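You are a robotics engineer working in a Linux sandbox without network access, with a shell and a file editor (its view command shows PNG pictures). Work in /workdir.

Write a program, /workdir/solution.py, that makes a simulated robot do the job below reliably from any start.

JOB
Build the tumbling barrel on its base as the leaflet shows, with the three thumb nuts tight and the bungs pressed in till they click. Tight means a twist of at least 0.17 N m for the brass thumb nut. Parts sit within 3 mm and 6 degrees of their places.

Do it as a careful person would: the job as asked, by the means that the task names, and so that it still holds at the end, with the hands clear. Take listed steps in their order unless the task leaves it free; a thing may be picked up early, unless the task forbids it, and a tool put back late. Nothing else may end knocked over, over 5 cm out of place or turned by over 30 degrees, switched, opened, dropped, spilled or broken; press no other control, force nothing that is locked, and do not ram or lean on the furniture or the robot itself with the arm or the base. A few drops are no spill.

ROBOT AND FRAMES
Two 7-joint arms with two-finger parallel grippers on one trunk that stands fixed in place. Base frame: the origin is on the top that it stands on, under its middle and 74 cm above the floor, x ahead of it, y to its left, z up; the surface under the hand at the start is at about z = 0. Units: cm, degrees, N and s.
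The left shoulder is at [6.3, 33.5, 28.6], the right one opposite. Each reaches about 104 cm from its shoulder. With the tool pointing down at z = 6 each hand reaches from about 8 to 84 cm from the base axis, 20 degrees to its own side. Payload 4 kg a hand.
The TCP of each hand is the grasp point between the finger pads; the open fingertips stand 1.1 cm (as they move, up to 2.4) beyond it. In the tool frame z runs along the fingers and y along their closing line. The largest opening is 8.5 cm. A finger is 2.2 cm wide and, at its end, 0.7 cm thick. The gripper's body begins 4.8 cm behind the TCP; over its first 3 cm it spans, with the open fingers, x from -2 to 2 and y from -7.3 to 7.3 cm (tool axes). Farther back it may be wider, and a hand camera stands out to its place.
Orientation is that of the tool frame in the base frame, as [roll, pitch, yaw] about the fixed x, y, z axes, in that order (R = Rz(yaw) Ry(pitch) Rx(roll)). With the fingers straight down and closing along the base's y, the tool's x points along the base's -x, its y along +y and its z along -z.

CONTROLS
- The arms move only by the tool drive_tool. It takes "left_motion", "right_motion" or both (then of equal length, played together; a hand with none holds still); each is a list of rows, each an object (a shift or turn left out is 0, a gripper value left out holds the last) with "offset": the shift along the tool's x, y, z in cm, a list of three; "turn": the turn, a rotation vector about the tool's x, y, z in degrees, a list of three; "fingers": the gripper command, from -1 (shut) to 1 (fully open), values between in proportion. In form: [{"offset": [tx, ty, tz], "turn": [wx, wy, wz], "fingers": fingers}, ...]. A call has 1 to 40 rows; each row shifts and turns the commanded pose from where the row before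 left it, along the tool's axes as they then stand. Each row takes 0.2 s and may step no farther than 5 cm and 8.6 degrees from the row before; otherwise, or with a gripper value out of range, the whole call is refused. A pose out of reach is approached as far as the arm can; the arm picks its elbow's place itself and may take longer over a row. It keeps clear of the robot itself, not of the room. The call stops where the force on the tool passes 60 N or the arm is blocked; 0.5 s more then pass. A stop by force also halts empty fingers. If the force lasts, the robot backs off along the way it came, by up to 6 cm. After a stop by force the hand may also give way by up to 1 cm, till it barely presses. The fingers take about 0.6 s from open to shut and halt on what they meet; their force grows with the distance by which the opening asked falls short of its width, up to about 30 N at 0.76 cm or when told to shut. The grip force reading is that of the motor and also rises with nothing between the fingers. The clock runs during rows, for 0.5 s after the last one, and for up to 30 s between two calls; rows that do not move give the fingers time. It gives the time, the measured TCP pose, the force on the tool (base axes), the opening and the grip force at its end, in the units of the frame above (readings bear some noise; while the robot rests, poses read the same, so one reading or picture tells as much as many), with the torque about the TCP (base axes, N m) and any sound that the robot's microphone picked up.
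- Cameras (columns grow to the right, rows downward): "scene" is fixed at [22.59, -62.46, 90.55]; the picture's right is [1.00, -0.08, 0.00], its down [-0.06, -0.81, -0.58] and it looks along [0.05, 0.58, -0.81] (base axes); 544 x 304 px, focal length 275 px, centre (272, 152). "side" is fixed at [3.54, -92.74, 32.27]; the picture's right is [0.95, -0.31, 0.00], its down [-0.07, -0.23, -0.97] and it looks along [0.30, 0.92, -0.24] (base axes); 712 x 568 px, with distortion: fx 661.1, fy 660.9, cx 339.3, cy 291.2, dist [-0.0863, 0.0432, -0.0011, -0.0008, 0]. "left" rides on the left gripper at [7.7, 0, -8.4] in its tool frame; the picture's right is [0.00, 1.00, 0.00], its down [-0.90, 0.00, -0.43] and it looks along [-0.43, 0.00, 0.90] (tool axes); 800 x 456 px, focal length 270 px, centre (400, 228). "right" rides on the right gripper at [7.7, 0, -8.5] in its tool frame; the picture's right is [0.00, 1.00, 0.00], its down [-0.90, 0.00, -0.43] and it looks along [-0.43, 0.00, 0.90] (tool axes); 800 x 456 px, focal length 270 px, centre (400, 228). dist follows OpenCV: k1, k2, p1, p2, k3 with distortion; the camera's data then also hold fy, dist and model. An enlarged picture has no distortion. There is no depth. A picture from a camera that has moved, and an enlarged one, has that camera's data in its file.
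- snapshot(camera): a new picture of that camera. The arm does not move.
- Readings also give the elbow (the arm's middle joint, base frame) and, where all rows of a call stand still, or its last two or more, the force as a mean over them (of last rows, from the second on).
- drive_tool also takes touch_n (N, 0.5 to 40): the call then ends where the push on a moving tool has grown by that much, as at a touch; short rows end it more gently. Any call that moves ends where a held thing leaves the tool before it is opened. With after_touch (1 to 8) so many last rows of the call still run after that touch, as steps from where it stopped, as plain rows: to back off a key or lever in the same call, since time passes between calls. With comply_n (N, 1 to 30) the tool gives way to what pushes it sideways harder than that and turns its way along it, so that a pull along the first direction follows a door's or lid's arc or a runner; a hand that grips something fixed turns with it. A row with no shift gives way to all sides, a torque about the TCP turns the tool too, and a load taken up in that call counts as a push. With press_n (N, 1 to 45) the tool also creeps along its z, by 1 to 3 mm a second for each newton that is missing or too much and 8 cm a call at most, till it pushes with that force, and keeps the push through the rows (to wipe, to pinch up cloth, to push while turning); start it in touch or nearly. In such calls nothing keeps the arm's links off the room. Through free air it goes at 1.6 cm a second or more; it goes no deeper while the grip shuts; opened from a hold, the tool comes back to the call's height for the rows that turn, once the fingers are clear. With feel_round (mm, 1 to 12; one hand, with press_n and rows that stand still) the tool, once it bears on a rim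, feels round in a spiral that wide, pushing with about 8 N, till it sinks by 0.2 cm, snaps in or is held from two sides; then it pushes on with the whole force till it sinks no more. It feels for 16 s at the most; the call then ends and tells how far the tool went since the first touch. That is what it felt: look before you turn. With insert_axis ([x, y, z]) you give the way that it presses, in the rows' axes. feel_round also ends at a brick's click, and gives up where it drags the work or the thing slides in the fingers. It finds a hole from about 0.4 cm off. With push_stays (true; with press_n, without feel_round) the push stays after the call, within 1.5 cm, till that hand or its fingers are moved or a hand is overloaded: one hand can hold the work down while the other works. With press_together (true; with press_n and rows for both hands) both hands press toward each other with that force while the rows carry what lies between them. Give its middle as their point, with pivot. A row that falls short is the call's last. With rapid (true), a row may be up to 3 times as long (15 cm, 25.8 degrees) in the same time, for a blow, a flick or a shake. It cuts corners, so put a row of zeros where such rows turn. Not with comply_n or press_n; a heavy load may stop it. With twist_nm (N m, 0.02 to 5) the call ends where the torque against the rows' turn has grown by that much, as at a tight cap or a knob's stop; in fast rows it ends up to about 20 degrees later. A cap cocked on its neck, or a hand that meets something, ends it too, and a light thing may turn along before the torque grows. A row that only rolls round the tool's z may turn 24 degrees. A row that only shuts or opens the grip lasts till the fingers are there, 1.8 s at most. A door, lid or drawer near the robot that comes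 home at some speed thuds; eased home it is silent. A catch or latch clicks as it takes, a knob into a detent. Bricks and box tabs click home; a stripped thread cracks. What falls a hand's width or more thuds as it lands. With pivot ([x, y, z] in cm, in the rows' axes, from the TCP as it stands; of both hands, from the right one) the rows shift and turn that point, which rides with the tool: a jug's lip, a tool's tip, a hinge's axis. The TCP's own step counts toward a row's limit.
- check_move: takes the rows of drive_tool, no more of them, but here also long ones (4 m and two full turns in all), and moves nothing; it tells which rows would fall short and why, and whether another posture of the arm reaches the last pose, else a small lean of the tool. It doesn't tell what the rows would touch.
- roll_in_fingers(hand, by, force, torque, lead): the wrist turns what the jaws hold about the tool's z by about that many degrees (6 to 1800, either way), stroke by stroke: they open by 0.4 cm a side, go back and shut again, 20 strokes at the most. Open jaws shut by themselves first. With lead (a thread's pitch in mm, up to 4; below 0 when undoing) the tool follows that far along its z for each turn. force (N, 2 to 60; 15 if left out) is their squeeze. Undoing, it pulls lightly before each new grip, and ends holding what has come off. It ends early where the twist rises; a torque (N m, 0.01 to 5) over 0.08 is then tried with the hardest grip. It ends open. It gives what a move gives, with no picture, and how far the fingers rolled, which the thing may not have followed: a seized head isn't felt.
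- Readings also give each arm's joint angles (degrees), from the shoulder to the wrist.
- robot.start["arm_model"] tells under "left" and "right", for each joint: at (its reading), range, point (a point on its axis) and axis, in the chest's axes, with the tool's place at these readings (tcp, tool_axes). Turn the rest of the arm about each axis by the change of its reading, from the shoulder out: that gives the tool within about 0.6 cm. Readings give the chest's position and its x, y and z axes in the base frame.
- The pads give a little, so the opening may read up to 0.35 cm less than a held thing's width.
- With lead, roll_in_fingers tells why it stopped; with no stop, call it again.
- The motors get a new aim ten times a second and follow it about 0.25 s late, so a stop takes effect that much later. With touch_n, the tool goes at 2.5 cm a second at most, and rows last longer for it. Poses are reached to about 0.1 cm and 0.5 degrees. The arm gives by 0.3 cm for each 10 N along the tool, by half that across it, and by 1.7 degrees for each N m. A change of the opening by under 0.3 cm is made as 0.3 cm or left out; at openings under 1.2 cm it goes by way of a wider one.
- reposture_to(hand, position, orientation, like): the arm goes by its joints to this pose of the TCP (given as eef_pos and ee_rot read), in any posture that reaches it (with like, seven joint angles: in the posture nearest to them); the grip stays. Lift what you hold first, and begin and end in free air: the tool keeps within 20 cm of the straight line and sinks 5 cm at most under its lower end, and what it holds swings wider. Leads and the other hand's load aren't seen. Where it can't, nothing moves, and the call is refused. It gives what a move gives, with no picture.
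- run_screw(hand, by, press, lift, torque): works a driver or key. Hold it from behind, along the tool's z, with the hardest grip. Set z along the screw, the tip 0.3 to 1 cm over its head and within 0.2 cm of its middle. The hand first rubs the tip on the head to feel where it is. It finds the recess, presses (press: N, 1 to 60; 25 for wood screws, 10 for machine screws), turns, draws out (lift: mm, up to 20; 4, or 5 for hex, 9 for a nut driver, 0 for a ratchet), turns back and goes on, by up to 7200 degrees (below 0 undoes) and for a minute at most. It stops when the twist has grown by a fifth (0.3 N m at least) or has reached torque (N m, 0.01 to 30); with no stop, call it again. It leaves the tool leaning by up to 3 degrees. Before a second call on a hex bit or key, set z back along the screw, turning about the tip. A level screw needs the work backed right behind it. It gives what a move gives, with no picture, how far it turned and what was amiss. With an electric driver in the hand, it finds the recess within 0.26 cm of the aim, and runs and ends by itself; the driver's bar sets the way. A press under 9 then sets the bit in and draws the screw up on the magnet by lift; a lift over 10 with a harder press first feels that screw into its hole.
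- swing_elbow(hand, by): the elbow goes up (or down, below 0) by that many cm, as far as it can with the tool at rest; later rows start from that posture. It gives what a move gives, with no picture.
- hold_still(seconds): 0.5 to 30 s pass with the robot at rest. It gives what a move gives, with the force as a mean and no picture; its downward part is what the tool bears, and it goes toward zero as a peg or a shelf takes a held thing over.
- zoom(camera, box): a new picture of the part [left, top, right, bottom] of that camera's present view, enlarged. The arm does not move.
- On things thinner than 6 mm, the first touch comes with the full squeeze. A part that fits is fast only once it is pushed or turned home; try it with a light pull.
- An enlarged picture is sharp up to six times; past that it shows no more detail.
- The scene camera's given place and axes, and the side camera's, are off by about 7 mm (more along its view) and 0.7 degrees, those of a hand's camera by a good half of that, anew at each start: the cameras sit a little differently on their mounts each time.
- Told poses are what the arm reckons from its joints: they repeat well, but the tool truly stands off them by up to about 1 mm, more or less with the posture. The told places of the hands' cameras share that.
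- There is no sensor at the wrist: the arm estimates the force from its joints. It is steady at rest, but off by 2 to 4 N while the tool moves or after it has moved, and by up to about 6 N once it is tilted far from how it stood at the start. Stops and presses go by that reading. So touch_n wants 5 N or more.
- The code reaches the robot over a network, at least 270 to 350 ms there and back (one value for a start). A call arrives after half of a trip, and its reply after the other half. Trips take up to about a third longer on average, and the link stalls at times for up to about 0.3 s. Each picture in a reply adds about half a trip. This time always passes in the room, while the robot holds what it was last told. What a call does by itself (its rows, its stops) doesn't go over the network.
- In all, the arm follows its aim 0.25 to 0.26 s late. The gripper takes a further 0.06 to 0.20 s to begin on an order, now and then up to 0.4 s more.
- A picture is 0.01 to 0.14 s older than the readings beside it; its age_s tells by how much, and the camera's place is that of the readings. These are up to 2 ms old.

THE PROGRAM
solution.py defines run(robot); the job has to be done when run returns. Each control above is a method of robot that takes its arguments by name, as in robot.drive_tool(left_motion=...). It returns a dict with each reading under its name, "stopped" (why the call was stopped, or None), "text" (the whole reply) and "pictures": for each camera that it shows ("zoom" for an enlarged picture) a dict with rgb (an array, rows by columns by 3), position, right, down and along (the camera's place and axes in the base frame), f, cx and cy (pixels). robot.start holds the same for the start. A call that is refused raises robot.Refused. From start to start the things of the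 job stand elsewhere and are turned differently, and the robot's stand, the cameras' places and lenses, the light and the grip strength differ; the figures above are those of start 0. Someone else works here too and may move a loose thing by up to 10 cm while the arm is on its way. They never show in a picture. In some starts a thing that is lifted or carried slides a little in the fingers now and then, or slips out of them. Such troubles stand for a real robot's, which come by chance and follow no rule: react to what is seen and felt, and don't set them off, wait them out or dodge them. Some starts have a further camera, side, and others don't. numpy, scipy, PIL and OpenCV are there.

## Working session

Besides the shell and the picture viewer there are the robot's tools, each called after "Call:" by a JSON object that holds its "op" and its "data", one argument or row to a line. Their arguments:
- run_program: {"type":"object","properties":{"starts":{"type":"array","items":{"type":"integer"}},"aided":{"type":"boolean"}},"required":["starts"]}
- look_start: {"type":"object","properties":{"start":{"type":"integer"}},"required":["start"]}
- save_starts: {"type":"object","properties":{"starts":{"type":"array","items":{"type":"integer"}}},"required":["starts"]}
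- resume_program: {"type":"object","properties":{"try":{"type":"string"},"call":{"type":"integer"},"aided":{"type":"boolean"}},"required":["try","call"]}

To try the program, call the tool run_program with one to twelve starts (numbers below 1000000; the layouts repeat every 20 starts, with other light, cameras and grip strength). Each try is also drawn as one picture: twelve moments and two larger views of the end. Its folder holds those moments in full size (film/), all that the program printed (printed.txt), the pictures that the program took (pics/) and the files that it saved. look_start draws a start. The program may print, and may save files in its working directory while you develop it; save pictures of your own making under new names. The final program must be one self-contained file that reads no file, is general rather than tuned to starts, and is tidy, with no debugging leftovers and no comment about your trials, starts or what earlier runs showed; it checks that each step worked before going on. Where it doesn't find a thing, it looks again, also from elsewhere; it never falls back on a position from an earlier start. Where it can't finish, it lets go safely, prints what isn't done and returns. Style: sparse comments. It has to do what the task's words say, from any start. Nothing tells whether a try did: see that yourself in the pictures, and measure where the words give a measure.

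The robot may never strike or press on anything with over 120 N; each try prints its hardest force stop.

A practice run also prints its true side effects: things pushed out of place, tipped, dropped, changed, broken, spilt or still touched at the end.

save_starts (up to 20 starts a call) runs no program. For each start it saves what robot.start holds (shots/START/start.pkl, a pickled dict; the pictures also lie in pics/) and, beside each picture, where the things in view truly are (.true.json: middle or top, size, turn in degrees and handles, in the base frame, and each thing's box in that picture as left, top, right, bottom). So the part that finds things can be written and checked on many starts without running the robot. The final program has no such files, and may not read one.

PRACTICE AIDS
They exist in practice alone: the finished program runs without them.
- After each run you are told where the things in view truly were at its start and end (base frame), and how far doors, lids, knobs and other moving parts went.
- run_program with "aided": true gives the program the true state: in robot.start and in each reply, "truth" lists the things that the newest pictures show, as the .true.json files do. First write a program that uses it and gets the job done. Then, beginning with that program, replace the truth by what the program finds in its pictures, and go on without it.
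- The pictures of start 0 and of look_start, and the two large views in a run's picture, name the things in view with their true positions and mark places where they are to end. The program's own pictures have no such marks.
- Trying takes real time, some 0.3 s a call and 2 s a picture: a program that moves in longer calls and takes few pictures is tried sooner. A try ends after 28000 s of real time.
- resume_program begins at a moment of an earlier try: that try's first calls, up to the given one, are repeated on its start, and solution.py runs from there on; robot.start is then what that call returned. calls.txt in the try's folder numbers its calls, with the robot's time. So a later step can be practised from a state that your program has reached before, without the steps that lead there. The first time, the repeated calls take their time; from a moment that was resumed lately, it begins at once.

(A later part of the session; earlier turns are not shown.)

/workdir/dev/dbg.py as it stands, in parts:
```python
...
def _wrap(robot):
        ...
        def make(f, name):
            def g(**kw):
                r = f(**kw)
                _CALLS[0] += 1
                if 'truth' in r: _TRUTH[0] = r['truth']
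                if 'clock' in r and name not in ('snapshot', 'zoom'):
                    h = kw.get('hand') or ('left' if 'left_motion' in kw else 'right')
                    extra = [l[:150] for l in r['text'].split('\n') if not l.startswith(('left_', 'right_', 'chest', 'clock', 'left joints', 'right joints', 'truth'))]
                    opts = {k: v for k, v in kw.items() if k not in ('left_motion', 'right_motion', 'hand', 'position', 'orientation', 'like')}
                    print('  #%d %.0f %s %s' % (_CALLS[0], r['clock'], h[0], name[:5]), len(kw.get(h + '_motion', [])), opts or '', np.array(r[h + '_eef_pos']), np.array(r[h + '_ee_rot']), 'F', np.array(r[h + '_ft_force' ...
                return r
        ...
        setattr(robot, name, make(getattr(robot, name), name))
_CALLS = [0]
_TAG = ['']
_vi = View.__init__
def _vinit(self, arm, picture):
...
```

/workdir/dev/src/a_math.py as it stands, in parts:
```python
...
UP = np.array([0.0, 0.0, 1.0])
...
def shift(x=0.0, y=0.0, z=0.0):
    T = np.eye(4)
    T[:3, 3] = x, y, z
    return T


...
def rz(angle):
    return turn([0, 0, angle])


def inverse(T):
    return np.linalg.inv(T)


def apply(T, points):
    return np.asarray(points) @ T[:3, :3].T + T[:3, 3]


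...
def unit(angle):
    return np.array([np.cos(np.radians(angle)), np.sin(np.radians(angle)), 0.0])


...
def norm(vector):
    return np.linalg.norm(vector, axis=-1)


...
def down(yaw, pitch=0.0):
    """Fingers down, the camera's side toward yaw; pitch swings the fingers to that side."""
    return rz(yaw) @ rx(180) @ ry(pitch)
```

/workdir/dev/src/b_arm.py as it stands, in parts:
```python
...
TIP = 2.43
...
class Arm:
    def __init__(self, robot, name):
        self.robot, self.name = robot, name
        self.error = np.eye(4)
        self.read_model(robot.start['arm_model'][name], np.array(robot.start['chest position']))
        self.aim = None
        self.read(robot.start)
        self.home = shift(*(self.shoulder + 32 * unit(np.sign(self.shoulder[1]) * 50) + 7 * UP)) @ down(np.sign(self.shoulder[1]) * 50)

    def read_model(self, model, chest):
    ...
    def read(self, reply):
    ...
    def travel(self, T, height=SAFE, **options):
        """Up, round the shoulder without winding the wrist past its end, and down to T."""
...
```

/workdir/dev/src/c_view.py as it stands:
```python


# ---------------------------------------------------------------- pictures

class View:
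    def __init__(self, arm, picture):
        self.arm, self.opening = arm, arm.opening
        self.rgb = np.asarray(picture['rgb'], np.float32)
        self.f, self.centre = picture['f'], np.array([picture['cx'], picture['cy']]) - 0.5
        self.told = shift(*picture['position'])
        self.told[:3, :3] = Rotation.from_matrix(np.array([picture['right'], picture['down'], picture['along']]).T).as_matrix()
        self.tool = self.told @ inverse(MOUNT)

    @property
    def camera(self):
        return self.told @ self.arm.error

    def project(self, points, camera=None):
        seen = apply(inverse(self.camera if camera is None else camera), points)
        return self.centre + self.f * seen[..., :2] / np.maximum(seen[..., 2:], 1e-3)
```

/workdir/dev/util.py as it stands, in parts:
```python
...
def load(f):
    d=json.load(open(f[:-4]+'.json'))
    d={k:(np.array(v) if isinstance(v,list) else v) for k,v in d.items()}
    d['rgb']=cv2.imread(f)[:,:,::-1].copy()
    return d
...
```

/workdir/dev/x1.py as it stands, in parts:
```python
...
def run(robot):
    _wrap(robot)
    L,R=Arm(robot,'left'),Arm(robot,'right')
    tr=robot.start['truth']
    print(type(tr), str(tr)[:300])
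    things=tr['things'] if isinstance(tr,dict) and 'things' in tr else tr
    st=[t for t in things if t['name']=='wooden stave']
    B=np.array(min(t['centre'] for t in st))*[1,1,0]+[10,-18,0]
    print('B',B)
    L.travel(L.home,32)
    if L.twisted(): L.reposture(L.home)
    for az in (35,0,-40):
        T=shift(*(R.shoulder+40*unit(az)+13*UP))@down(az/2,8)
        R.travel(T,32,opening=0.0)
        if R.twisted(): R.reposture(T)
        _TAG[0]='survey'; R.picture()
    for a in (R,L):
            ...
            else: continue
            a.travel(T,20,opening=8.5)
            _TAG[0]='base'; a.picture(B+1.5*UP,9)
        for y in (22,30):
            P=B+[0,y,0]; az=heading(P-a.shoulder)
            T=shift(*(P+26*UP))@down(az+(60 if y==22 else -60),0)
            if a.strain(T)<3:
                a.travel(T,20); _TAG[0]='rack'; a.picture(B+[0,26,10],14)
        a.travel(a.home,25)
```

```bash
cd /workdir && python3 - <<'EOF'
import re
s=open('dev/dbg.py').read()
s=s.replace("print('  #%d","_log('  #%d").replace("_CALLS = [0]","_CALLS = [0]\ndef _log(*a):\n    with open('log.txt', 'a') as f: print(*a, file=f)").replace("'right joints', 'truth'","'right joints', 'truth', 'head pan'")
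open('dev/dbg.py','w').write(s)
s=open('dev/src/b_arm.py').read()
s=s.replace("""        self.home = shift(*(self.shoulder + 32 * unit(np.sign(self.shoulder[1]) * 50) + 7 * UP)) @ down(np.sign(self.shoulder[1]) * 50)
""","""        outward = 55 * np.sign(self.shoulder[1])
        self.home = shift(*(self.shoulder + 44 * unit(outward) + 7 * UP)) @ down(outward)
""")
open('dev/src/b_arm.py','w').write(s)
s=open('dev/x1.py').read()
s=s.replace("    print(type(tr), str(tr)[:300])\n","").replace("print('B',B)","_log('B',B)")
s=s.replace("        a.travel(a.home,25)","        a.travel(a.home,25)\n        _log('elbow',a.reply[a.name+'_elbow']); a.read(robot.swing_elbow(hand=a.name,by=15)); _log(a.q,a.reply['text'][-200:])")
open('dev/x1.py','w').write(s)
EOF
cat dev/src/a_math.py dev/src/b_arm.py dev/src/c_view.py dev/dbg.py dev/x1.py > solution.py
```

```text
(no output)
```

Call:
{"op": "run_program", "data": {
  "starts": [32,33,34,35,36,37,38,39],
  "aided": true
}}

```text
start 32: the program ran to its end; ended at 84 s after 35 calls; force stops 0; side effects: none; picture: runs/015_start32/film.png
truly, at the start (base frame, cm): wooden stave middle [26.5, 8.0, 5.6], turned -90.0 degrees; wooden stave middle [30.5, 8.0, 5.6], turned -90.0 degrees; wooden stave middle [34.5, 8.0, 5.6], turned -90.0 degrees; wooden stave middle [38.5, 8.0, 5.6], turned -90.0 degrees; wooden stave middle [42.5, 8.0, 5.6], turned -90.0 degrees; wooden stave middle [46.5, 8.0, 5.6], turned -90.0 degrees; blue vane middle [26.5, 17.5, 5.5], turned -90.0 degrees; blue vane middle [31.0, 17.5, 5.5], turned -90.0 degrees; blue vane middle [35.5, 17.5, 5.5], turned -90.0 degrees; six-sided axle middle [44.0, 17.5, 7.6], turned -90.0 degrees; spacer tube middle [29.5, 24.4, 5.6], turned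 -90.0 degrees; spacer tube middle [36.5, 24.4, 5.6], turned -90.0 degrees; spacer tube middle [43.5, 24.4, 5.6], turned -90.0 degrees; green end plate middle [26.1, -37.1, 1.9], turned 79.0 degrees; brass thumb nut middle [20.1, -13.3, 0.8], turned 63.0 degrees; orange bung middle [47.2, -34.3, 1.6], turned -156.0 degrees
truly, at the end (base frame, cm): wooden stave middle [26.5, 8.0, 5.6], turned -90.0 degrees; wooden stave middle [30.5, 8.0, 5.6], turned -90.0 degrees; wooden stave middle [34.5, 8.0, 5.6], turned -90.0 degrees; wooden stave middle [38.5, 8.0, 5.6], turned -90.0 degrees; wooden stave middle [42.5, 8.0, 5.6], turned -90.0 degrees; wooden stave middle [46.5, 8.0, 5.6], turned -90.0 degrees; blue vane middle [26.5, 17.5, 5.5], turned -90.0 degrees; blue vane middle [31.0, 17.5, 5.5], turned -90.0 degrees; blue vane middle [35.5, 17.5, 5.5], turned -90.0 degrees; six-sided axle middle [44.0, 17.5, 7.6], turned -90.0 degrees; spacer tube middle [29.5, 24.4, 5.6], turned -90.0 degrees; spacer tube middle [36.5, 24.4, 5.6], turned -90.0 degrees; spacer tube middle [43.5, 24.4, 5.6], turned -90.0 degrees; green end plate middle [26.1, -37.1, 1.9], turned 79.0 degrees; brass thumb nut middle [20.1, -13.3, 0.8], turned 63.0 degrees; orange bung middle [47.2, -34.3, 1.6], turned -156.0 degrees

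start 33: the program ran to its end; ended at 77 s after 32 calls; force stops 0; side effects: none; picture: runs/015_start33/film.png
truly, at the start (base frame, cm): wooden stave middle [26.5, 28.0, 5.6], turned -90.0 degrees; wooden stave middle [30.5, 28.0, 5.6], turned -90.0 degrees; wooden stave middle [34.5, 28.0, 5.6], turned -90.0 degrees; wooden stave middle [38.5, 28.0, 5.6], turned -90.0 degrees; wooden stave middle [42.5, 28.0, 5.6], turned -90.0 degrees; wooden stave middle [46.5, 28.0, 5.6], turned -90.0 degrees; blue vane middle [26.5, 37.5, 5.5], turned -90.0 degrees; blue vane middle [31.0, 37.5, 5.5], turned -90.0 degrees; blue vane middle [35.5, 37.5, 5.5], turned -90.0 degrees; six-sided axle middle [44.0, 37.5, 7.6], turned -90.0 degrees; spacer tube middle [29.5, 44.4, 5.6], turned -90.0 degrees; spacer tube middle [36.5, 44.4, 5.6], turned -90.0 degrees; spacer tube middle [43.5, 44.4, 5.6], turned -90.0 degrees; green end plate middle [16.7, -14.8, 1.9], turned -78.0 degrees; brass thumb nut middle [49.5, 18.8, 0.8], turned 78.0 degrees; orange bung middle [38.1, -18.0, 1.2], turned -27.0 degrees
truly, at the end (base frame, cm): wooden stave middle [26.5, 28.0, 5.6], turned -90.0 degrees; wooden stave middle [30.5, 28.0, 5.6], turned -90.0 degrees; wooden stave middle [34.5, 28.0, 5.6], turned -90.0 degrees; wooden stave middle [38.5, 28.0, 5.6], turned -90.0 degrees; wooden stave middle [42.5, 28.0, 5.6], turned -90.0 degrees; wooden stave middle [46.5, 28.0, 5.6], turned -90.0 degrees; blue vane middle [26.5, 37.5, 5.5], turned -90.0 degrees; blue vane middle [31.0, 37.5, 5.5], turned -90.0 degrees; blue vane middle [35.5, 37.5, 5.5], turned -90.0 degrees; six-sided axle middle [44.0, 37.5, 7.6], turned -90.0 degrees; spacer tube middle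 [29.5, 44.4, 5.6], turned -90.0 degrees; spacer tube middle [36.5, 44.4, 5.6], turned -90.0 degrees; spacer tube middle [43.5, 44.4, 5.6], turned -90.0 degrees; green end plate middle [16.7, -14.8, 1.9], turned -78.0 degrees; orange bung middle [38.1, -18.0, 1.2], turned -27.0 degrees; brass thumb nut middle [40.4, -10.4, 0.8], turned -83.0 degrees

start 34: the program ran to its end; ended at 100 s after 38 calls; force stops 0; side effects: none; picture: runs/015_start34/film.png
truly, at the start (base frame, cm): wooden stave middle [26.5, -2.0, 5.6], turned -90.0 degrees; wooden stave middle [30.5, -2.0, 5.6], turned -90.0 degrees; wooden stave middle [34.5, -2.0, 5.6], turned -90.0 degrees; wooden stave middle [38.5, -2.0, 5.6], turned -90.0 degrees; wooden stave middle [42.5, -2.0, 5.6], turned -90.0 degrees; wooden stave middle [46.5, -2.0, 5.6], turned -90.0 degrees; blue vane middle [26.5, 7.5, 5.5], turned -90.0 degrees; blue vane middle [31.0, 7.5, 5.5], turned -90.0 degrees; blue vane middle [35.5, 7.5, 5.5], turned -90.0 degrees; six-sided axle middle [44.0, 7.5, 7.6], turned -90.0 degrees; spacer tube middle [29.5, 14.4, 5.6], turned -90.0 degrees; spacer tube middle [36.5, 14.4, 5.6], turned -90.0 degrees; spacer tube middle [43.5, 14.4, 5.6], turned -90.0 degrees; green end plate middle [23.9, -49.6, 1.9], turned 12.0 degrees; brass thumb nut middle [57.4, -49.0, 0.8], turned -104.0 degrees; orange bung middle [22.4, -21.7, 1.2], turned -71.0 degrees
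truly, at the end (base frame, cm): wooden stave middle [26.5, -2.0, 5.6], turned -90.0 degrees; wooden stave middle [30.5, -2.0, 5.6], turned -90.0 degrees; wooden stave middle [34.5, -2.0, 5.6], turned -90.0 degrees; wooden stave middle [38.5, -2.0, 5.6], turned -90.0 degrees; wooden stave middle [42.5, -2.0, 5.6], turned -90.0 degrees; wooden stave middle [46.5, -2.0, 5.6], turned -90.0 degrees; blue vane middle [26.5, 7.5, 5.5], turned -90.0 degrees; blue vane middle [31.0, 7.5, 5.5], turned -90.0 degrees; blue vane middle [35.5, 7.5, 5.5], turned -90.0 degrees; six-sided axle middle [44.0, 7.5, 7.6], turned -90.0 degrees; spacer tube middle [29.5, 14.4, 5.6], turned -90.0 degrees; spacer tube middle [36.5, 14.4, 5.6], turned -90.0 degrees; spacer tube middle [43.5, 14.4, 5.6], turned -90.0 degrees; green end plate middle [23.9, -49.6, 1.9], turned 12.0 degrees; brass thumb nut middle [57.4, -49.0, 0.8], turned -104.0 degrees; orange bung middle [22.4, -21.7, 1.2], turned -71.0 degrees

start 35: the program ran to its end; ended at 90 s after 37 calls; force stops 0; side effects: none; picture: runs/015_start35/film.png
truly, at the start (base frame, cm): wooden stave middle [26.5, 8.0, 5.6], turned -90.0 degrees; wooden stave middle [30.5, 8.0, 5.6], turned -90.0 degrees; wooden stave middle [34.5, 8.0, 5.6], turned -90.0 degrees; wooden stave middle [38.5, 8.0, 5.6], turned -90.0 degrees; wooden stave middle [42.5, 8.0, 5.6], turned -90.0 degrees; wooden stave middle [46.5, 8.0, 5.6], turned -90.0 degrees; blue vane middle [26.5, 17.5, 5.5], turned -90.0 degrees; blue vane middle [31.0, 17.5, 5.5], turned -90.0 degrees; blue vane middle [35.5, 17.5, 5.5], turned -90.0 degrees; six-sided axle middle [44.0, 17.5, 7.6], turned -90.0 degrees; spacer tube middle [29.5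, 24.4, 5.6], turned -90.0 degrees; spacer tube middle [36.5, 24.4, 5.6], turned -90.0 degrees; spacer tube middle [43.5, 24.4, 5.6], turned -90.0 degrees; green end plate middle [30.1, -32.3, 1.9], turned -89.0 degrees; brass thumb nut middle [27.2, -49.3, 0.8], turned -21.0 degrees; orange bung middle [50.3, -48.7, 1.5], turned 80.0 degrees
truly, at the end (base frame, cm): wooden stave middle [26.5, 8.0, 5.6], turned -90.0 degrees; wooden stave middle [30.5, 8.0, 5.6], turned -90.0 degrees; wooden stave middle [34.5, 8.0, 5.6], turned -90.0 degrees; wooden stave middle [38.5, 8.0, 5.6], turned -90.0 degrees; wooden stave middle [42.5, 8.0, 5.6], turned -90.0 degrees; wooden stave middle [46.5, 8.0, 5.6], turned -90.0 degrees; blue vane middle [26.5, 17.5, 5.5], turned -90.0 degrees; blue vane middle [31.0, 17.5, 5.5], turned -90.0 degrees; blue vane middle [35.5, 17.5, 5.5], turned -90.0 degrees; six-sided axle middle [44.0, 17.5, 7.6], turned -90.0 degrees; spacer tube middle [29.5, 24.4, 5.6], turned -90.0 degrees; spacer tube middle [36.5, 24.4, 5.6], turned -90.0 degrees; spacer tube middle [43.5, 24.4, 5.6], turned -90.0 degrees; green end plate middle [30.1, -32.3, 1.9], turned -89.0 degrees; brass thumb nut middle [27.2, -49.3, 0.8], turned -21.0 degrees; orange bung middle [50.3, -48.7, 1.5], turned 80.0 degrees

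start 36: the program ran to its end; ended at 87 s after 36 calls; force stops 0; side effects: none; picture: runs/015_start36/film.png
truly, at the start (base frame, cm): wooden stave middle [16.5, 8.0, 5.6], turned -90.0 degrees; wooden stave middle [20.5, 8.0, 5.6], turned -90.0 degrees; wooden stave middle [24.5, 8.0, 5.6], turned -90.0 degrees; wooden stave middle [28.5, 8.0, 5.6], turned -90.0 degrees; wooden stave middle [32.5, 8.0, 5.6], turned -90.0 degrees; wooden stave middle [36.5, 8.0, 5.6], turned -90.0 degrees; blue vane middle [16.5, 17.5, 5.5], turned -90.0 degrees; blue vane middle [21.0, 17.5, 5.5], turned -90.0 degrees; blue vane middle [25.5, 17.5, 5.5], turned -90.0 degrees; six-sided axle middle [34.0, 17.5, 7.6], turned -90.0 degrees; spacer tube middle [19.5, 24.4, 5.6], turned -90.0 degrees; spacer tube middle [26.5, 24.4, 5.6], turned -90.0 degrees; spacer tube middle [33.5, 24.4, 5.6], turned -90.0 degrees; green end plate middle [21.6, -31.3, 1.9], turned -90.0 degrees; brass thumb nut middle [14.2, -51.1, 0.8], turned 116.0 degrees; orange bung middle [39.7, -20.3, 1.2], turned 79.0 degrees
truly, at the end (base frame, cm): wooden stave middle [16.5, 8.0, 5.6], turned -90.0 degrees; wooden stave middle [20.5, 8.0, 5.6], turned -90.0 degrees; wooden stave middle [24.5, 8.0, 5.6], turned -90.0 degrees; wooden stave middle [28.5, 8.0, 5.6], turned -90.0 degrees; wooden stave middle [32.5, 8.0, 5.6], turned -90.0 degrees; wooden stave middle [36.5, 8.0, 5.6], turned -90.0 degrees; blue vane middle [16.5, 17.5, 5.5], turned -90.0 degrees; blue vane middle [21.0, 17.5, 5.5], turned -90.0 degrees; blue vane middle [25.5, 17.5, 5.5], turned -90.0 degrees; six-sided axle middle [34.0, 17.5, 7.6], turned -90.0 degrees; spacer tube middle [19.5,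 24.4, 5.6], turned -90.0 degrees; spacer tube middle [26.5, 24.4, 5.6], turned -90.0 degrees; spacer tube middle [33.5, 24.4, 5.6], turned -90.0 degrees; green end plate middle [21.6, -31.3, 1.9], turned -90.0 degrees; brass thumb nut middle [14.2, -51.1, 0.8], turned 116.0 degrees; orange bung middle [39.7, -20.3, 1.2], turned 79.0 degrees

start 37: the program ran to its end; ended at 90 s after 37 calls; force stops 0; side effects: none; picture: runs/015_start37/film.png
truly, at the start (base frame, cm): wooden stave middle [26.5, 8.0, 5.6], turned -90.0 degrees; wooden stave middle [30.5, 8.0, 5.6], turned -90.0 degrees; wooden stave middle [34.5, 8.0, 5.6], turned -90.0 degrees; wooden stave middle [38.5, 8.0, 5.6], turned -90.0 degrees; wooden stave middle [42.5, 8.0, 5.6], turned -90.0 degrees; wooden stave middle [46.5, 8.0, 5.6], turned -90.0 degrees; blue vane middle [26.5, 17.5, 5.5], turned -90.0 degrees; blue vane middle [31.0, 17.5, 5.5], turned -90.0 degrees; blue vane middle [35.5, 17.5, 5.5], turned -90.0 degrees; six-sided axle middle [44.0, 17.5, 7.6], turned -90.0 degrees; spacer tube middle [29.5, 24.4, 5.6], turned -90.0 degrees; spacer tube middle [36.5, 24.4, 5.6], turned -90.0 degrees; spacer tube middle [43.5, 24.4, 5.6], turned -90.0 degrees; green end plate middle [27.1, -42.3, 1.9], turned 64.0 degrees; brass thumb nut middle [49.3, -43.6, 1.2], turned 89.0 degrees; orange bung middle [55.0, -40.2, 1.2], turned 0.0 degrees
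truly, at the end (base frame, cm): wooden stave middle [26.5, 8.0, 5.6], turned -90.0 degrees; wooden stave middle [30.5, 8.0, 5.6], turned -90.0 degrees; wooden stave middle [34.5, 8.0, 5.6], turned -90.0 degrees; wooden stave middle [38.5, 8.0, 5.6], turned -90.0 degrees; wooden stave middle [42.5, 8.0, 5.6], turned -90.0 degrees; wooden stave middle [46.5, 8.0, 5.6], turned -90.0 degrees; blue vane middle [26.5, 17.5, 5.5], turned -90.0 degrees; blue vane middle [31.0, 17.5, 5.5], turned -90.0 degrees; blue vane middle [35.5, 17.5, 5.5], turned -90.0 degrees; six-sided axle middle [44.0, 17.5, 7.6], turned -90.0 degrees; spacer tube middle [29.5, 24.4, 5.6], turned -90.0 degrees; spacer tube middle [36.5, 24.4, 5.6], turned -90.0 degrees; spacer tube middle [43.5, 24.4, 5.6], turned -90.0 degrees; green end plate middle [27.1, -42.3, 1.9], turned 64.0 degrees; brass thumb nut middle [49.3, -43.6, 1.2], turned 89.0 degrees; orange bung middle [55.0, -40.2, 1.2], turned 0.0 degrees

start 38: the program ran to its end; ended at 98 s after 37 calls; force stops 0; side effects: none; picture: runs/015_start38/film.png
truly, at the start (base frame, cm): wooden stave middle [21.5, -7.0, 5.6], turned -90.0 degrees; wooden stave middle [25.5, -7.0, 5.6], turned -90.0 degrees; wooden stave middle [29.5, -7.0, 5.6], turned -90.0 degrees; wooden stave middle [33.5, -7.0, 5.6], turned -90.0 degrees; wooden stave middle [37.5, -7.0, 5.6], turned -90.0 degrees; wooden stave middle [41.5, -7.0, 5.6], turned -90.0 degrees; blue vane middle [21.5, 2.5, 5.5], turned -90.0 degrees; blue vane middle [26.0, 2.5, 5.5], turned -90.0 degrees; blue vane middle [30.5, 2.5, 5.5], turned -90.0 degrees; six-sided axle middle [39.0, 2.5, 7.6], turned -90.0 degrees; spacer tube middle [24.5,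 9.4, 5.6], turned -90.0 degrees; spacer tube middle [31.5, 9.4, 5.6], turned -90.0 degrees; spacer tube middle [38.5, 9.4, 5.6], turned -90.0 degrees; green end plate middle [14.6, -51.5, 1.9], turned -176.0 degrees; brass thumb nut middle [12.2, -27.9, 0.8], turned 161.0 degrees; orange bung middle [51.0, -57.4, 1.2], turned -148.0 degrees
truly, at the end (base frame, cm): wooden stave middle [21.5, -7.0, 5.6], turned -90.0 degrees; wooden stave middle [25.5, -7.0, 5.6], turned -90.0 degrees; wooden stave middle [29.5, -7.0, 5.6], turned -90.0 degrees; wooden stave middle [33.5, -7.0, 5.6], turned -90.0 degrees; wooden stave middle [37.5, -7.0, 5.6], turned -90.0 degrees; wooden stave middle [41.5, -7.0, 5.6], turned -90.0 degrees; blue vane middle [21.5, 2.5, 5.5], turned -90.0 degrees; blue vane middle [26.0, 2.5, 5.5], turned -90.0 degrees; blue vane middle [30.5, 2.5, 5.5], turned -90.0 degrees; six-sided axle middle [39.0, 2.5, 7.6], turned -90.0 degrees; spacer tube middle [24.5, 9.4, 5.6], turned -90.0 degrees; spacer tube middle [31.5, 9.4, 5.6], turned -90.0 degrees; spacer tube middle [38.5, 9.4, 5.6], turned -90.0 degrees; green end plate middle [14.6, -51.5, 1.9], turned -176.0 degrees; brass thumb nut middle [12.2, -27.9, 0.8], turned 161.0 degrees; orange bung middle [51.0, -57.4, 1.2], turned -148.0 degrees

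start 39: the program ran to its end; ended at 86 s after 35 calls; force stops 0; side effects: none; picture: runs/015_start39/film.png
truly, at the start (base frame, cm): wooden stave middle [26.5, 8.0, 5.6], turned -90.0 degrees; wooden stave middle [30.5, 8.0, 5.6], turned -90.0 degrees; wooden stave middle [34.5, 8.0, 5.6], turned -90.0 degrees; wooden stave middle [38.5, 8.0, 5.6], turned -90.0 degrees; wooden stave middle [42.5, 8.0, 5.6], turned -90.0 degrees; wooden stave middle [46.5, 8.0, 5.6], turned -90.0 degrees; blue vane middle [26.5, 17.5, 5.5], turned -90.0 degrees; blue vane middle [31.0, 17.5, 5.5], turned -90.0 degrees; blue vane middle [35.5, 17.5, 5.5], turned -90.0 degrees; six-sided axle middle [44.0, 17.5, 7.6], turned -90.0 degrees; spacer tube middle [29.5, 24.4, 5.6], turned -90.0 degrees; spacer tube middle [36.5, 24.4, 5.6], turned -90.0 degrees; spacer tube middle [43.5, 24.4, 5.6], turned -90.0 degrees; green end plate middle [23.6, -34.9, 1.9], turned 166.0 degrees; brass thumb nut middle [29.3, -54.6, 0.8], turned 31.0 degrees; orange bung middle [63.9, -41.5, 1.2], turned 124.0 degrees
truly, at the end (base frame, cm): wooden stave middle [26.5, 8.0, 5.6], turned -90.0 degrees; wooden stave middle [30.5, 8.0, 5.6], turned -90.0 degrees; wooden stave middle [34.5, 8.0, 5.6], turned -90.0 degrees; wooden stave middle [38.5, 8.0, 5.6], turned -90.0 degrees; wooden stave middle [42.5, 8.0, 5.6], turned -90.0 degrees; wooden stave middle [46.5, 8.0, 5.6], turned -90.0 degrees; blue vane middle [26.5, 17.5, 5.5], turned -90.0 degrees; blue vane middle [31.0, 17.5, 5.5], turned -90.0 degrees; blue vane middle [35.5, 17.5, 5.5], turned -90.0 degrees; six-sided axle middle [44.0, 17.5, 7.6], turned -90.0 degrees; spacer tube middle [29.5,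 24.4, 5.6], turned -90.0 degrees; spacer tube middle [36.5, 24.4, 5.6], turned -90.0 degrees; spacer tube middle [43.5, 24.4, 5.6], turned -90.0 degrees; green end plate middle [23.6, -34.9, 1.9], turned 166.0 degrees; brass thumb nut middle [29.3, -54.6, 0.8], turned 31.0 degrees; orange bung middle [63.9, -41.5, 1.2], turned 124.0 degrees
```

```bash
cd /workdir && grep -A1 elbow runs/015_start3[2-5]/log.txt | cut -c1-200 | head -16; cat > dev/data.py <<'EOF'
import pickle,glob,sys,numpy as np,cv2
sys.path.insert(0,'/workdir')
np.set_printoptions(suppress=True,precision=2,linewidth=200)
def recs(run):
    out=[]
    with open(glob.glob('/workdir/runs/'+run)[0]+'/views.pkl','rb') as f:
        while True:
            try: d=pickle.load(f)
            except EOFError: break
            d['rgb']=cv2.imdecode(d['png'],1)[:,:,::-1].copy(); out.append(d)
    return out
def module(*names):
    import types
    src=''.join(open(f).read() for f in sorted(glob.glob('/workdir/dev/src/*.py')))
    open('/workdir/tmp/_mod.py','w').write(src)
    m=types.ModuleType('m'); exec(compile(src,'/workdir/tmp/_mod.py','exec'),m.__dict__); return m
class Rb: pass
def arms(S,n=0):
    r=Rb(); r.start=pickle.load(open(f'/workdir/shots/{n%20}/start.pkl','rb'))
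    return {h:S.Arm(r,h) for h in ('left','right')}
def view(S,A,d):
    a=A[d['hand']]; a.opening=d['opening']; v=S.View(a,d); v.rec=d; return v
def grid(ims,cols,out,scale=1):
    ims=[cv2.resize(np.clip(i,0,255).astype(np.uint8),None,fx=scale,fy=scale,interpolation=cv2.INTER_AREA if scale<1 else cv2.INTER_CUBIC) for i in ims]
    h=max(i.shape[0] for i in ims); w=max(i.shape[1] for i in ims)
    M=np.zeros(((len(ims)+cols-1)//cols*h,cols*w,3),np.uint8)
    for k,i in enumerate(ims): M[k//cols*h:k//cols*h+i.shape[0],k%cols*w:k%cols*w+i.shape[1]]=i if i.ndim==3 else i[...,None]
    cv2.imwrite('/workdir/tmp/'+out,M[:,:,::-1])
LAY={0:(0,0),1:(5,-30),2:(0,-65),3:(0,-10),4:(0,-25),5:(5,0),6:(5,-10),7:(5,-20),8:(0,-10),9:(0,-25),10:(5,-5),11:(5,0),12:(5,-10),13:(5,10),14:(5,-20),15:(5,-10),16:(-5,-10),17:(5,-10),18:(0,-25),19:(5,-10)}
def trueB(n): return np.array([31.5+LAY[n%20][0],LAY[n%20][1],0.])
EOF
python3 - <<'EOF'
import sys; sys.path.insert(0,'/workdir/dev')
from data import *
ims=[]
for n in range(20,40):
    R=recs('01[45]_start%d'%n); d=R[1].copy(); im=d['rgb']; cv2.putText(im,str(n),(5,30),0,1,(255,255,0),2); ims.append(im)
    names=set((t['name'],tuple(t['centre']),t['tilt']) for r in R for t in r['truth'] if any(k in t['name'] for k in('nut','bung')))
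    B=trueB(n)
    print(n,[(a[-4:].strip(),float(round(c[0]-B[0],1)),float(round(c[1]-B[1],1)),c[2],t) for a,c,t in sorted(names)])
grid(ims,4,'m1.png',0.6)
print(set(t['name'] for n in range(20,40) for r in recs('01[45]_start%d'%n) for t in r['truth']))
EOF
```

```text
runs/015_start32/log.txt:elbow [15.3, -42.03, 68.6]
runs/015_start32/log.txt:[-41.4  17.6  19.9  77.3  -6.   86.2   6. ] _elbow: [15.3, -42.03, 68.6]
runs/015_start32/log.txt-right joints allow a turn about the tool's z of: [220.0, -180.0]
--
runs/015_start32/log.txt:elbow [11.91, 44.32, 68.71]
runs/015_start32/log.txt:[-60.   17.7  -6.7  76.1   1.8  86.4  -1.6] t_elbow: [15.3, -42.03, 68.6]
runs/015_start32/log.txt-left joints allow a turn about the tool's z of: [190.0, -180.0]
--
runs/015_start33/log.txt:elbow [18.01, -40.61, 68.2]
runs/015_start33/log.txt:[-44.   17.5  16.2  77.   -4.9  86.2   4.8] _elbow: [18.01, -40.61, 68.2]
runs/015_start33/log.txt-right joints allow a turn about the tool's z of: [220.0, -170.0]
--
runs/015_start33/log.txt:elbow [14.7, 42.4, 68.7]
runs/015_start33/log.txt:[-44.8  17.4  15.1  77.3  -4.5  85.9   4.4] _elbow: [14.78, -42.27, 68.69]
runs/015_start33/log.txt-left joints allow a turn about the tool's z of: [180.0, -220.0]
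--
20 [('nut', 22.8, -25.1, 0.8, 0), ('bung', 12.0, -43.7, 1.2, 0)]
21 [('nut', 3.2, -38.5, 0.8, 0), ('bung', 24.9, -27.0, 1.2, 0)]
22 [('nut', -2.0, -24.3, 0.8, 0), ('bung', 14.3, -27.9, 1.2, 0)]
23 [('nut', 8.1, -22.8, 0.9, 19), ('bung', 13.2, -3.0, 1.2, 0)]
24 [('nut', 1.4, -33.7, 0.8, 0), ('bung', 28.7, -40.8, 1.2, 0)]
25 [('nut', 26.5, -27.1, 0.8, 0), ('bung', 13.2, 1.0, 1.2, 0)]
26 [('nut', 23.8, -33.8, 0.8, 0), ('bung', 20.0, -46.5, 1.2, 0)]
27 [('nut', 16.8, -33.4, 0.8, 0), ('bung', 12.8, -11.0, 1.4, 14)]
28 [('nut', 19.6, -25.2, 0.8, 0), ('bung', 16.1, -45.5, 1.2, 0)]
29 [('nut', 4.1, -22.7, 0.8, 0), ('bung', 26.6, -35.5, 1.2, 0)]
30 [('nut', 19.9, -27.4, 0.8, 0), ('bung', -3.6, -49.3, 1.2, 0)]
31 [('nut', 4.8, -19.4, 0.8, 0), ('bung', -9.3, -40.0, 1.2, 0)]
32 [('nut', -16.4, -3.3, 0.8, 0), ('bung', 10.7, -24.3, 1.6, 0)]
33 [('nut', 13.0, 8.8, 0.8, 0), ('bung', 1.6, -28.0, 1.2, 0)]
34 [('nut', 20.9, -29.0, 0.8, 0), ('bung', -14.1, -1.7, 1.2, 0)]
35 [('nut', -9.3, -39.3, 0.8, 0), ('bung', 13.8, -38.7, 1.5, 23)]
36 [('nut', -12.3, -41.1, 0.8, 0), ('bung', 13.2, -10.3, 1.2, 0)]
37 [('nut', 12.8, -33.6, 1.2, 0), ('bung', 18.5, -30.2, 1.2, 0)]
38 [('nut', -19.3, -2.9, 0.8, 0), ('bung', 19.5, -32.4, 1.2, 0)]
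39 [('nut', -7.2, -44.6, 0.8, 0), ('bung', 27.4, -31.5, 1.2, 0)]
{'green end plate', 'six-sided axle', 'spacer tube', 'brass thumb nut', 'blue vane', 'orange bung', 'wooden stave'}
```

View /workdir/tmp/m1.png

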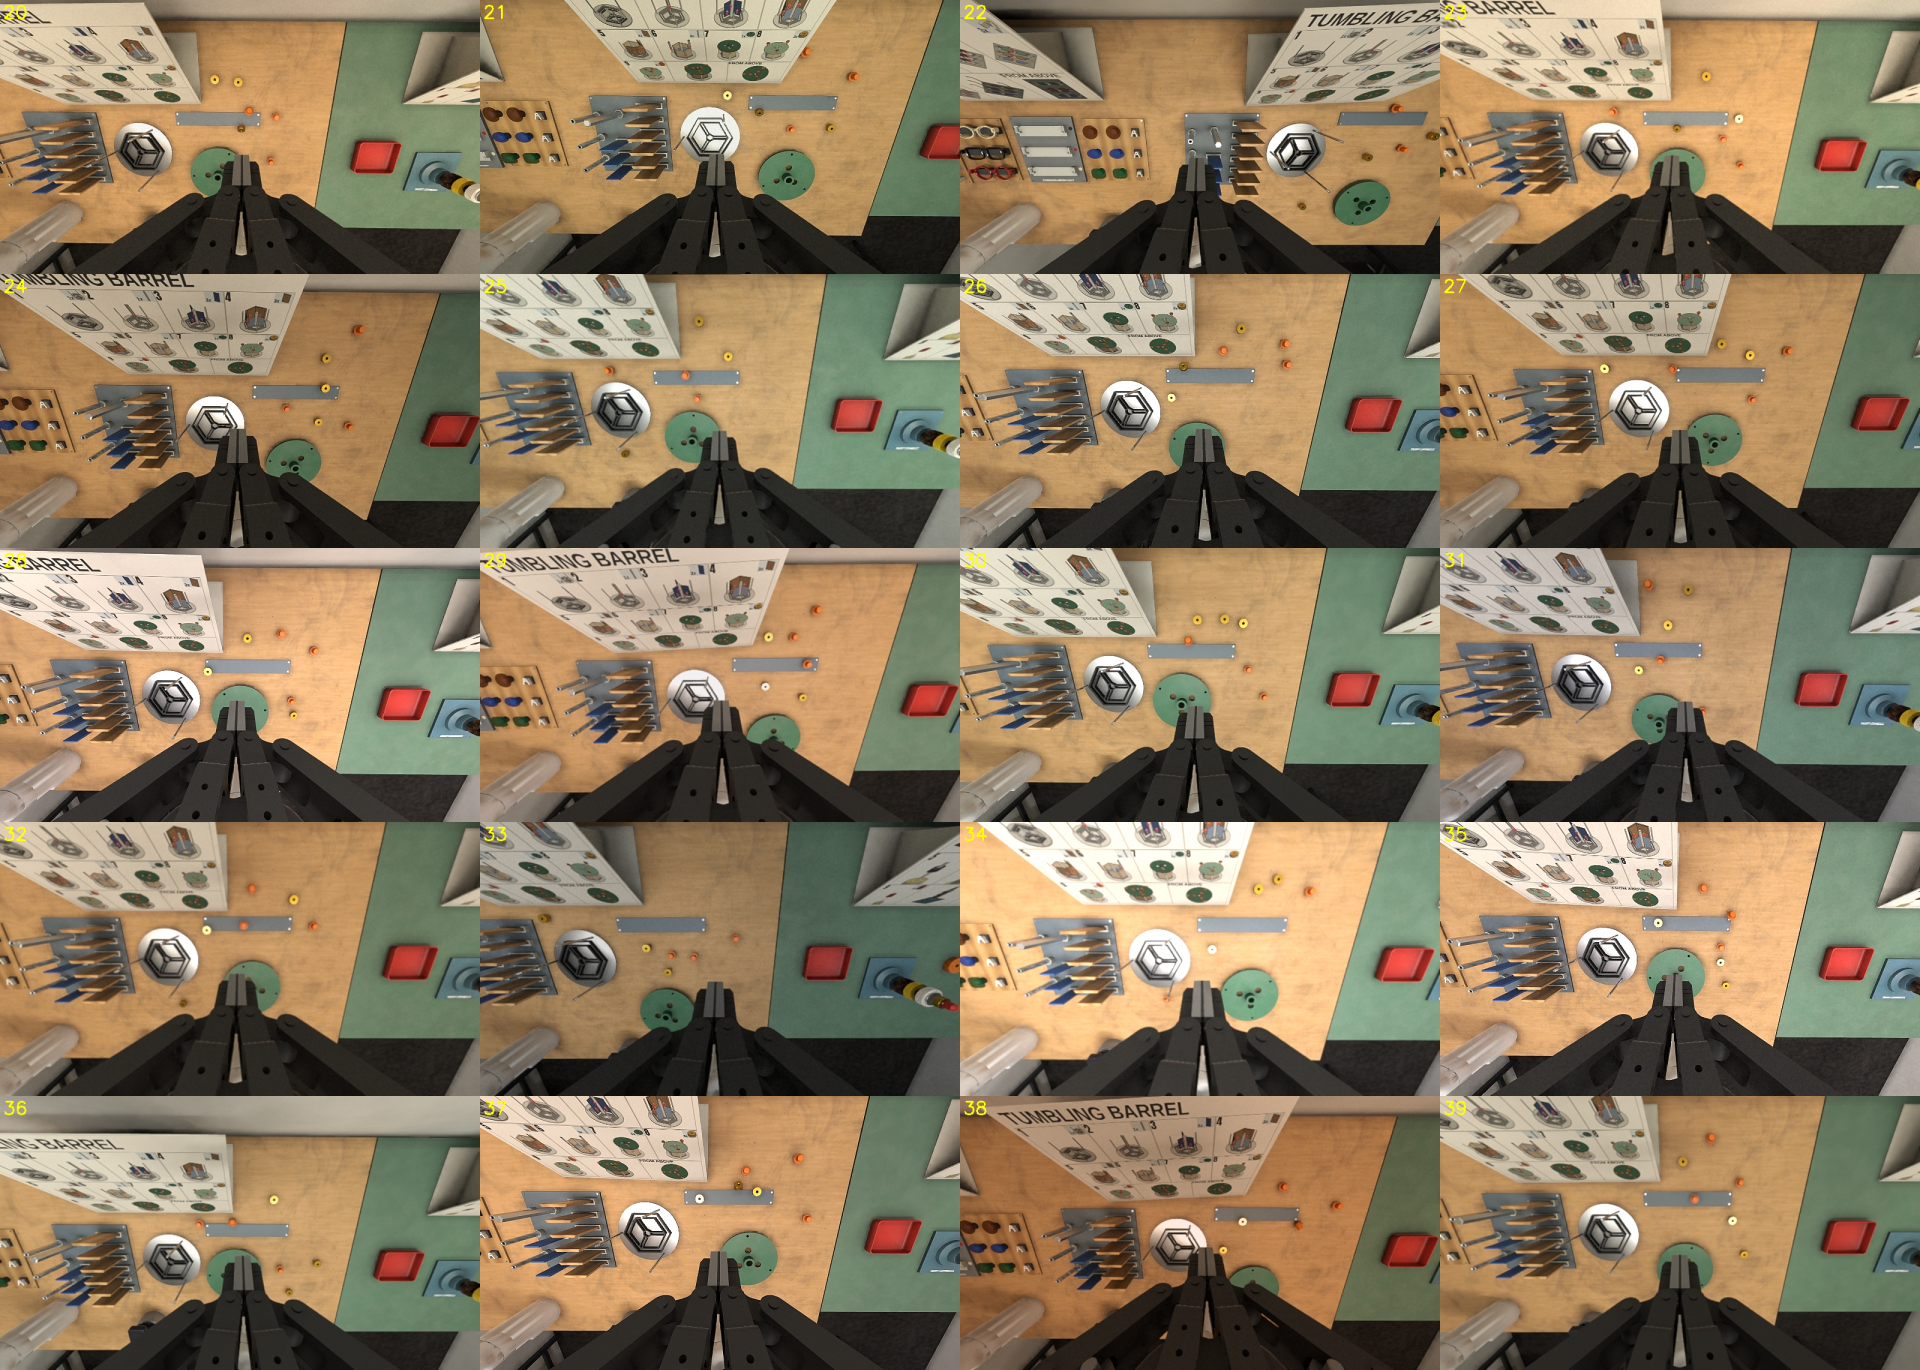

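```bash
cd /workdir/dev/src && cat > d_shapes.py <<'EOF'


# ---------------------------------------------------------------- shapes

def polygon(apothem, sides, first=0.0):
    return [apothem / np.cos(np.pi / sides) * unit(first + 360 * (i + 0.5) / sides)[:2] for i in range(sides)]


def oblong(x0, x1, y0, y1):
    return [(x0, y0), (x1, y0), (x1, y1), (x0, y1)]


class Solid:
    """An upright convex prism; many sides make a cylinder."""

    def __init__(self, outline, low, high):
        self.outline, self.low, self.high = np.array(outline, float), low, high
        self.sides = np.roll(self.outline, -1, 0) - self.outline
        normals = self.sides[:, ::-1] * [1, -1] / norm(self.sides)[:, None]
        self.normals = np.r_[np.c_[normals, np.zeros(len(normals))], [UP, -UP]]
        self.depths = np.r_[np.sum(normals * self.outline, 1), high, -low]

    def beyond(self, points):
        return points @ self.normals.T - self.depths


def cylinder(radius, low, high, at=(0, 0, 0)):
    return Solid([at[:2] + radius * unit(angle)[:2] for angle in np.arange(0, 360, 10)], low, high)


class Kind:
    """A sort of part, standing on its origin. tip is how high on it the fingertips take it."""

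    def __init__(self, name, solids, width=0.0, tip=0.0, symmetry=360, yaws=(0,), holes=()):
        self.name, self.solids, self.width, self.tip, self.holes = name, solids, width, tip, holes
        self.turns, self.yaws = range(0, 360, symmetry), yaws
        self.height = max(solid.high for solid in solids)
        self.radius = max(norm(solid.outline).max() for solid in solids)

    def grasp(self, yaw, pitch):
        cos, sin, _ = unit(pitch)
        return shift(z=self.tip + cos + 0.8 * abs(sin)) @ down(yaw, pitch) @ shift(z=1 - TIP)


class Thing:
    def __init__(self, kind, T):
        self.kind, self.T = kind, T

    def distance(self, points):
        """From the points to the thing, counting all that lies under it as solid."""
        local = apply(inverse(self.T), points)
        if norm(local[:, :2]).min() > self.kind.radius + 3:
            return 3.0
        return min(solid.beyond(local)[:, :-1].max(1).min() for solid in self.kind.solids)


THIRDS = (90, 210, 330)
AXLE = Kind('axle', [Solid(polygon(0.8, 6, 30), 0, 14)], 1.6, 11.0, 60)
VANE = Kind('vane', [Solid(oblong(-2, 2, -0.25, 0.25), 0, 9.8)], 0.5, 7.6, 180)
STAVE = Kind('stave', [Solid([(-2.94, -0.4), (2.94, -0.4), (3.4, 0.4), (-3.4, 0.4)], 0, 10)], 0.8, 8.5, 360, (0, 180))
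TUBE = Kind('tube', [cylinder(0.7, 0, 10)], 1.4, 7.5, 15)
PLATE = Kind('plate', [Solid(polygon(6.45, 6), 0, 0.8), cylinder(9.7, 0.8, 1.6), cylinder(1.7, 1.6, 3.8)],
             3.4, 1.75, 120, range(90, 210, 15))
NUT = Kind('nut', [cylinder(0.7, 0, 0.45), cylinder(1.25, 0.45, 1.5)], 2.5, 0.25, 15)
BUNG = Kind('bung', [cylinder(1.05, 0, 0.7), cylinder(1.35, 0.7, 1.0), cylinder(0.8, 1.0, 2.4)], 1.6, 1.18, 15)
BASE = Kind('base', [cylinder(9.7, 0, 0.8), Solid(polygon(6.5, 6), 0.8, 2.2)]
            + [cylinder(0.3, 0.8, 12.4, 8.5 * unit(angle)) for angle in THIRDS])
RACK = Kind('rack', [Solid(oblong(-13, 13, -5, 20), 0, 2.6)])
LEAFLET = Kind('leaflet', [Solid([(-20, 0), (0, 0), (16, -26), (-20, -26)][::-1], -21, 21)])
COLUMN = Kind('column', [cylinder(5.5, 0, 20), cylinder(8, 20, 36)])

# Where the parts stand in the rack, and where they go on the base.
STOCK = ([(AXLE, shift(7.5, 9.5, 0.6) @ rz(90))] + [(VANE, shift(x, 9.5, 0.6) @ rz(90)) for x in (-1, -5.5, -10)]
         + [(STAVE, shift(x, 0, 0.6) @ rz(-90)) for x in (10, 6, 2, -2, -6, -10)]
         + [(TUBE, shift(x, 16.4, 0.6)) for x in (7, 0, -7)])
STEPS = [(AXLE, [shift(z=0.8)]),
         (VANE, [rz(angle) @ shift(3.16, 0, 0.8) for angle in (30, 150, 270)]),
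         (STAVE, [rz(angle - 90) @ shift(0, 5.6, 0.8) for angle in (0, 60, 120)]),
         (STAVE, [rz(angle - 90) @ shift(0, 5.6, 0.8) for angle in (180, 240, 300)]),
         (TUBE, [rz(angle) @ shift(8.5, 0, 0.8) for angle in THIRDS]),
         (PLATE, [shift(z=10.0)]),
         (NUT, [rz(angle) @ shift(8.5, 0, 11.6) for angle in THIRDS]),
         (BUNG, [rz(angle) @ shift(3.6, 0, 10.9) for angle in THIRDS])]


def hand_points(opening):
    """Points on the skin of the gripper, its camera and the wrist, in the tool frame."""
    h, points = opening / 2, []
    outline = [(1.1, h, TIP), (1.1, h + 0.7, TIP), (1.1, h + 0.7, 1.8), (0.8, h + 1.35, 1.7), (0.8, h + 1.35, -0.3),
               (1.35, h + 3.2, -2.1), (1.35, 6.4 + h / 4, -6.4), (1.95, 6.4 + h / 4, -8.3), (1.95, 3.75, -10)]
    for a, b in zip(np.array(outline), np.array(outline[1:])):
        for point in np.linspace(a, b, int(norm(b - a) / 0.7) + 2):
            points += [point * [x, y, 1] for x in (-1, 0, 1) for y in (-1, 1)]
    points += [(x, y * h, z) for x in (-1.1, 1.1) for y in (-1, 1) for z in (-1.3, -0.4, 0.5, 1.4)]
    points += [(x, y, -4.8) for x in (-1.95, 0, 1.95) for y in np.linspace(-5, 5, 11)]
    for x0, x1, y, z in ((-3.75, 3.75, 3.75, -7.5), (-5.5, -3.2, 2.5, -8.3), (3.7, 9.9, 1.4, -8.0), (3.7, 9.9, 1.4, -11.9),
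                         (0, 7.9, 4.7, -14)):
        points += [(u, v, z) for u in np.linspace(x0, x1, 8) for v in np.linspace(-y, y, 7)]
    points += [4.6 * unit(angle) - z * UP for angle in range(0, 360, 30) for z in range(13, 35, 3)]
    return np.array(points, float)
EOF
python3 - <<'EOF'
import sys; sys.path.insert(0,'/workdir/dev')
from data import *
S=module(); A=arms(S)
ims=[]
for n in (20,21):
  R=recs('01[45]_start%d'%n); B=trueB(n)
  for k in (0,1):
    v=view(S,A,R[k])
    xs=np.arange(-30,55,.15); ys=np.arange(50,-55,-.15)
    X=np.stack(list(np.meshgrid(xs,ys))+[np.zeros((len(ys),len(xs)))],-1)+B
    uv=v.project(X).astype(np.float32); im=cv2.remap(v.rgb,uv[...,0],uv[...,1],cv2.INTER_CUBIC)
    for x in range(-30,55,10): cv2.line(im,(int((x+30)/.15),0),(int((x+30)/.15),700),(0,255,255),1); cv2.putText(im,str(x),(int((x+30)/.15),12),0,.4,(0,255,255))
    for y in range(-50,55,10): cv2.line(im,(0,int((50-y)/.15)),(600,int((50-y)/.15)),(0,255,255),1); cv2.putText(im,str(y),(0,int((50-y)/.15)),0,.4,(0,255,255))
    ims.append(im)
grid(ims[:1]+ims[2:],3,'m1.png')
EOF
```

```text
(no output)
```

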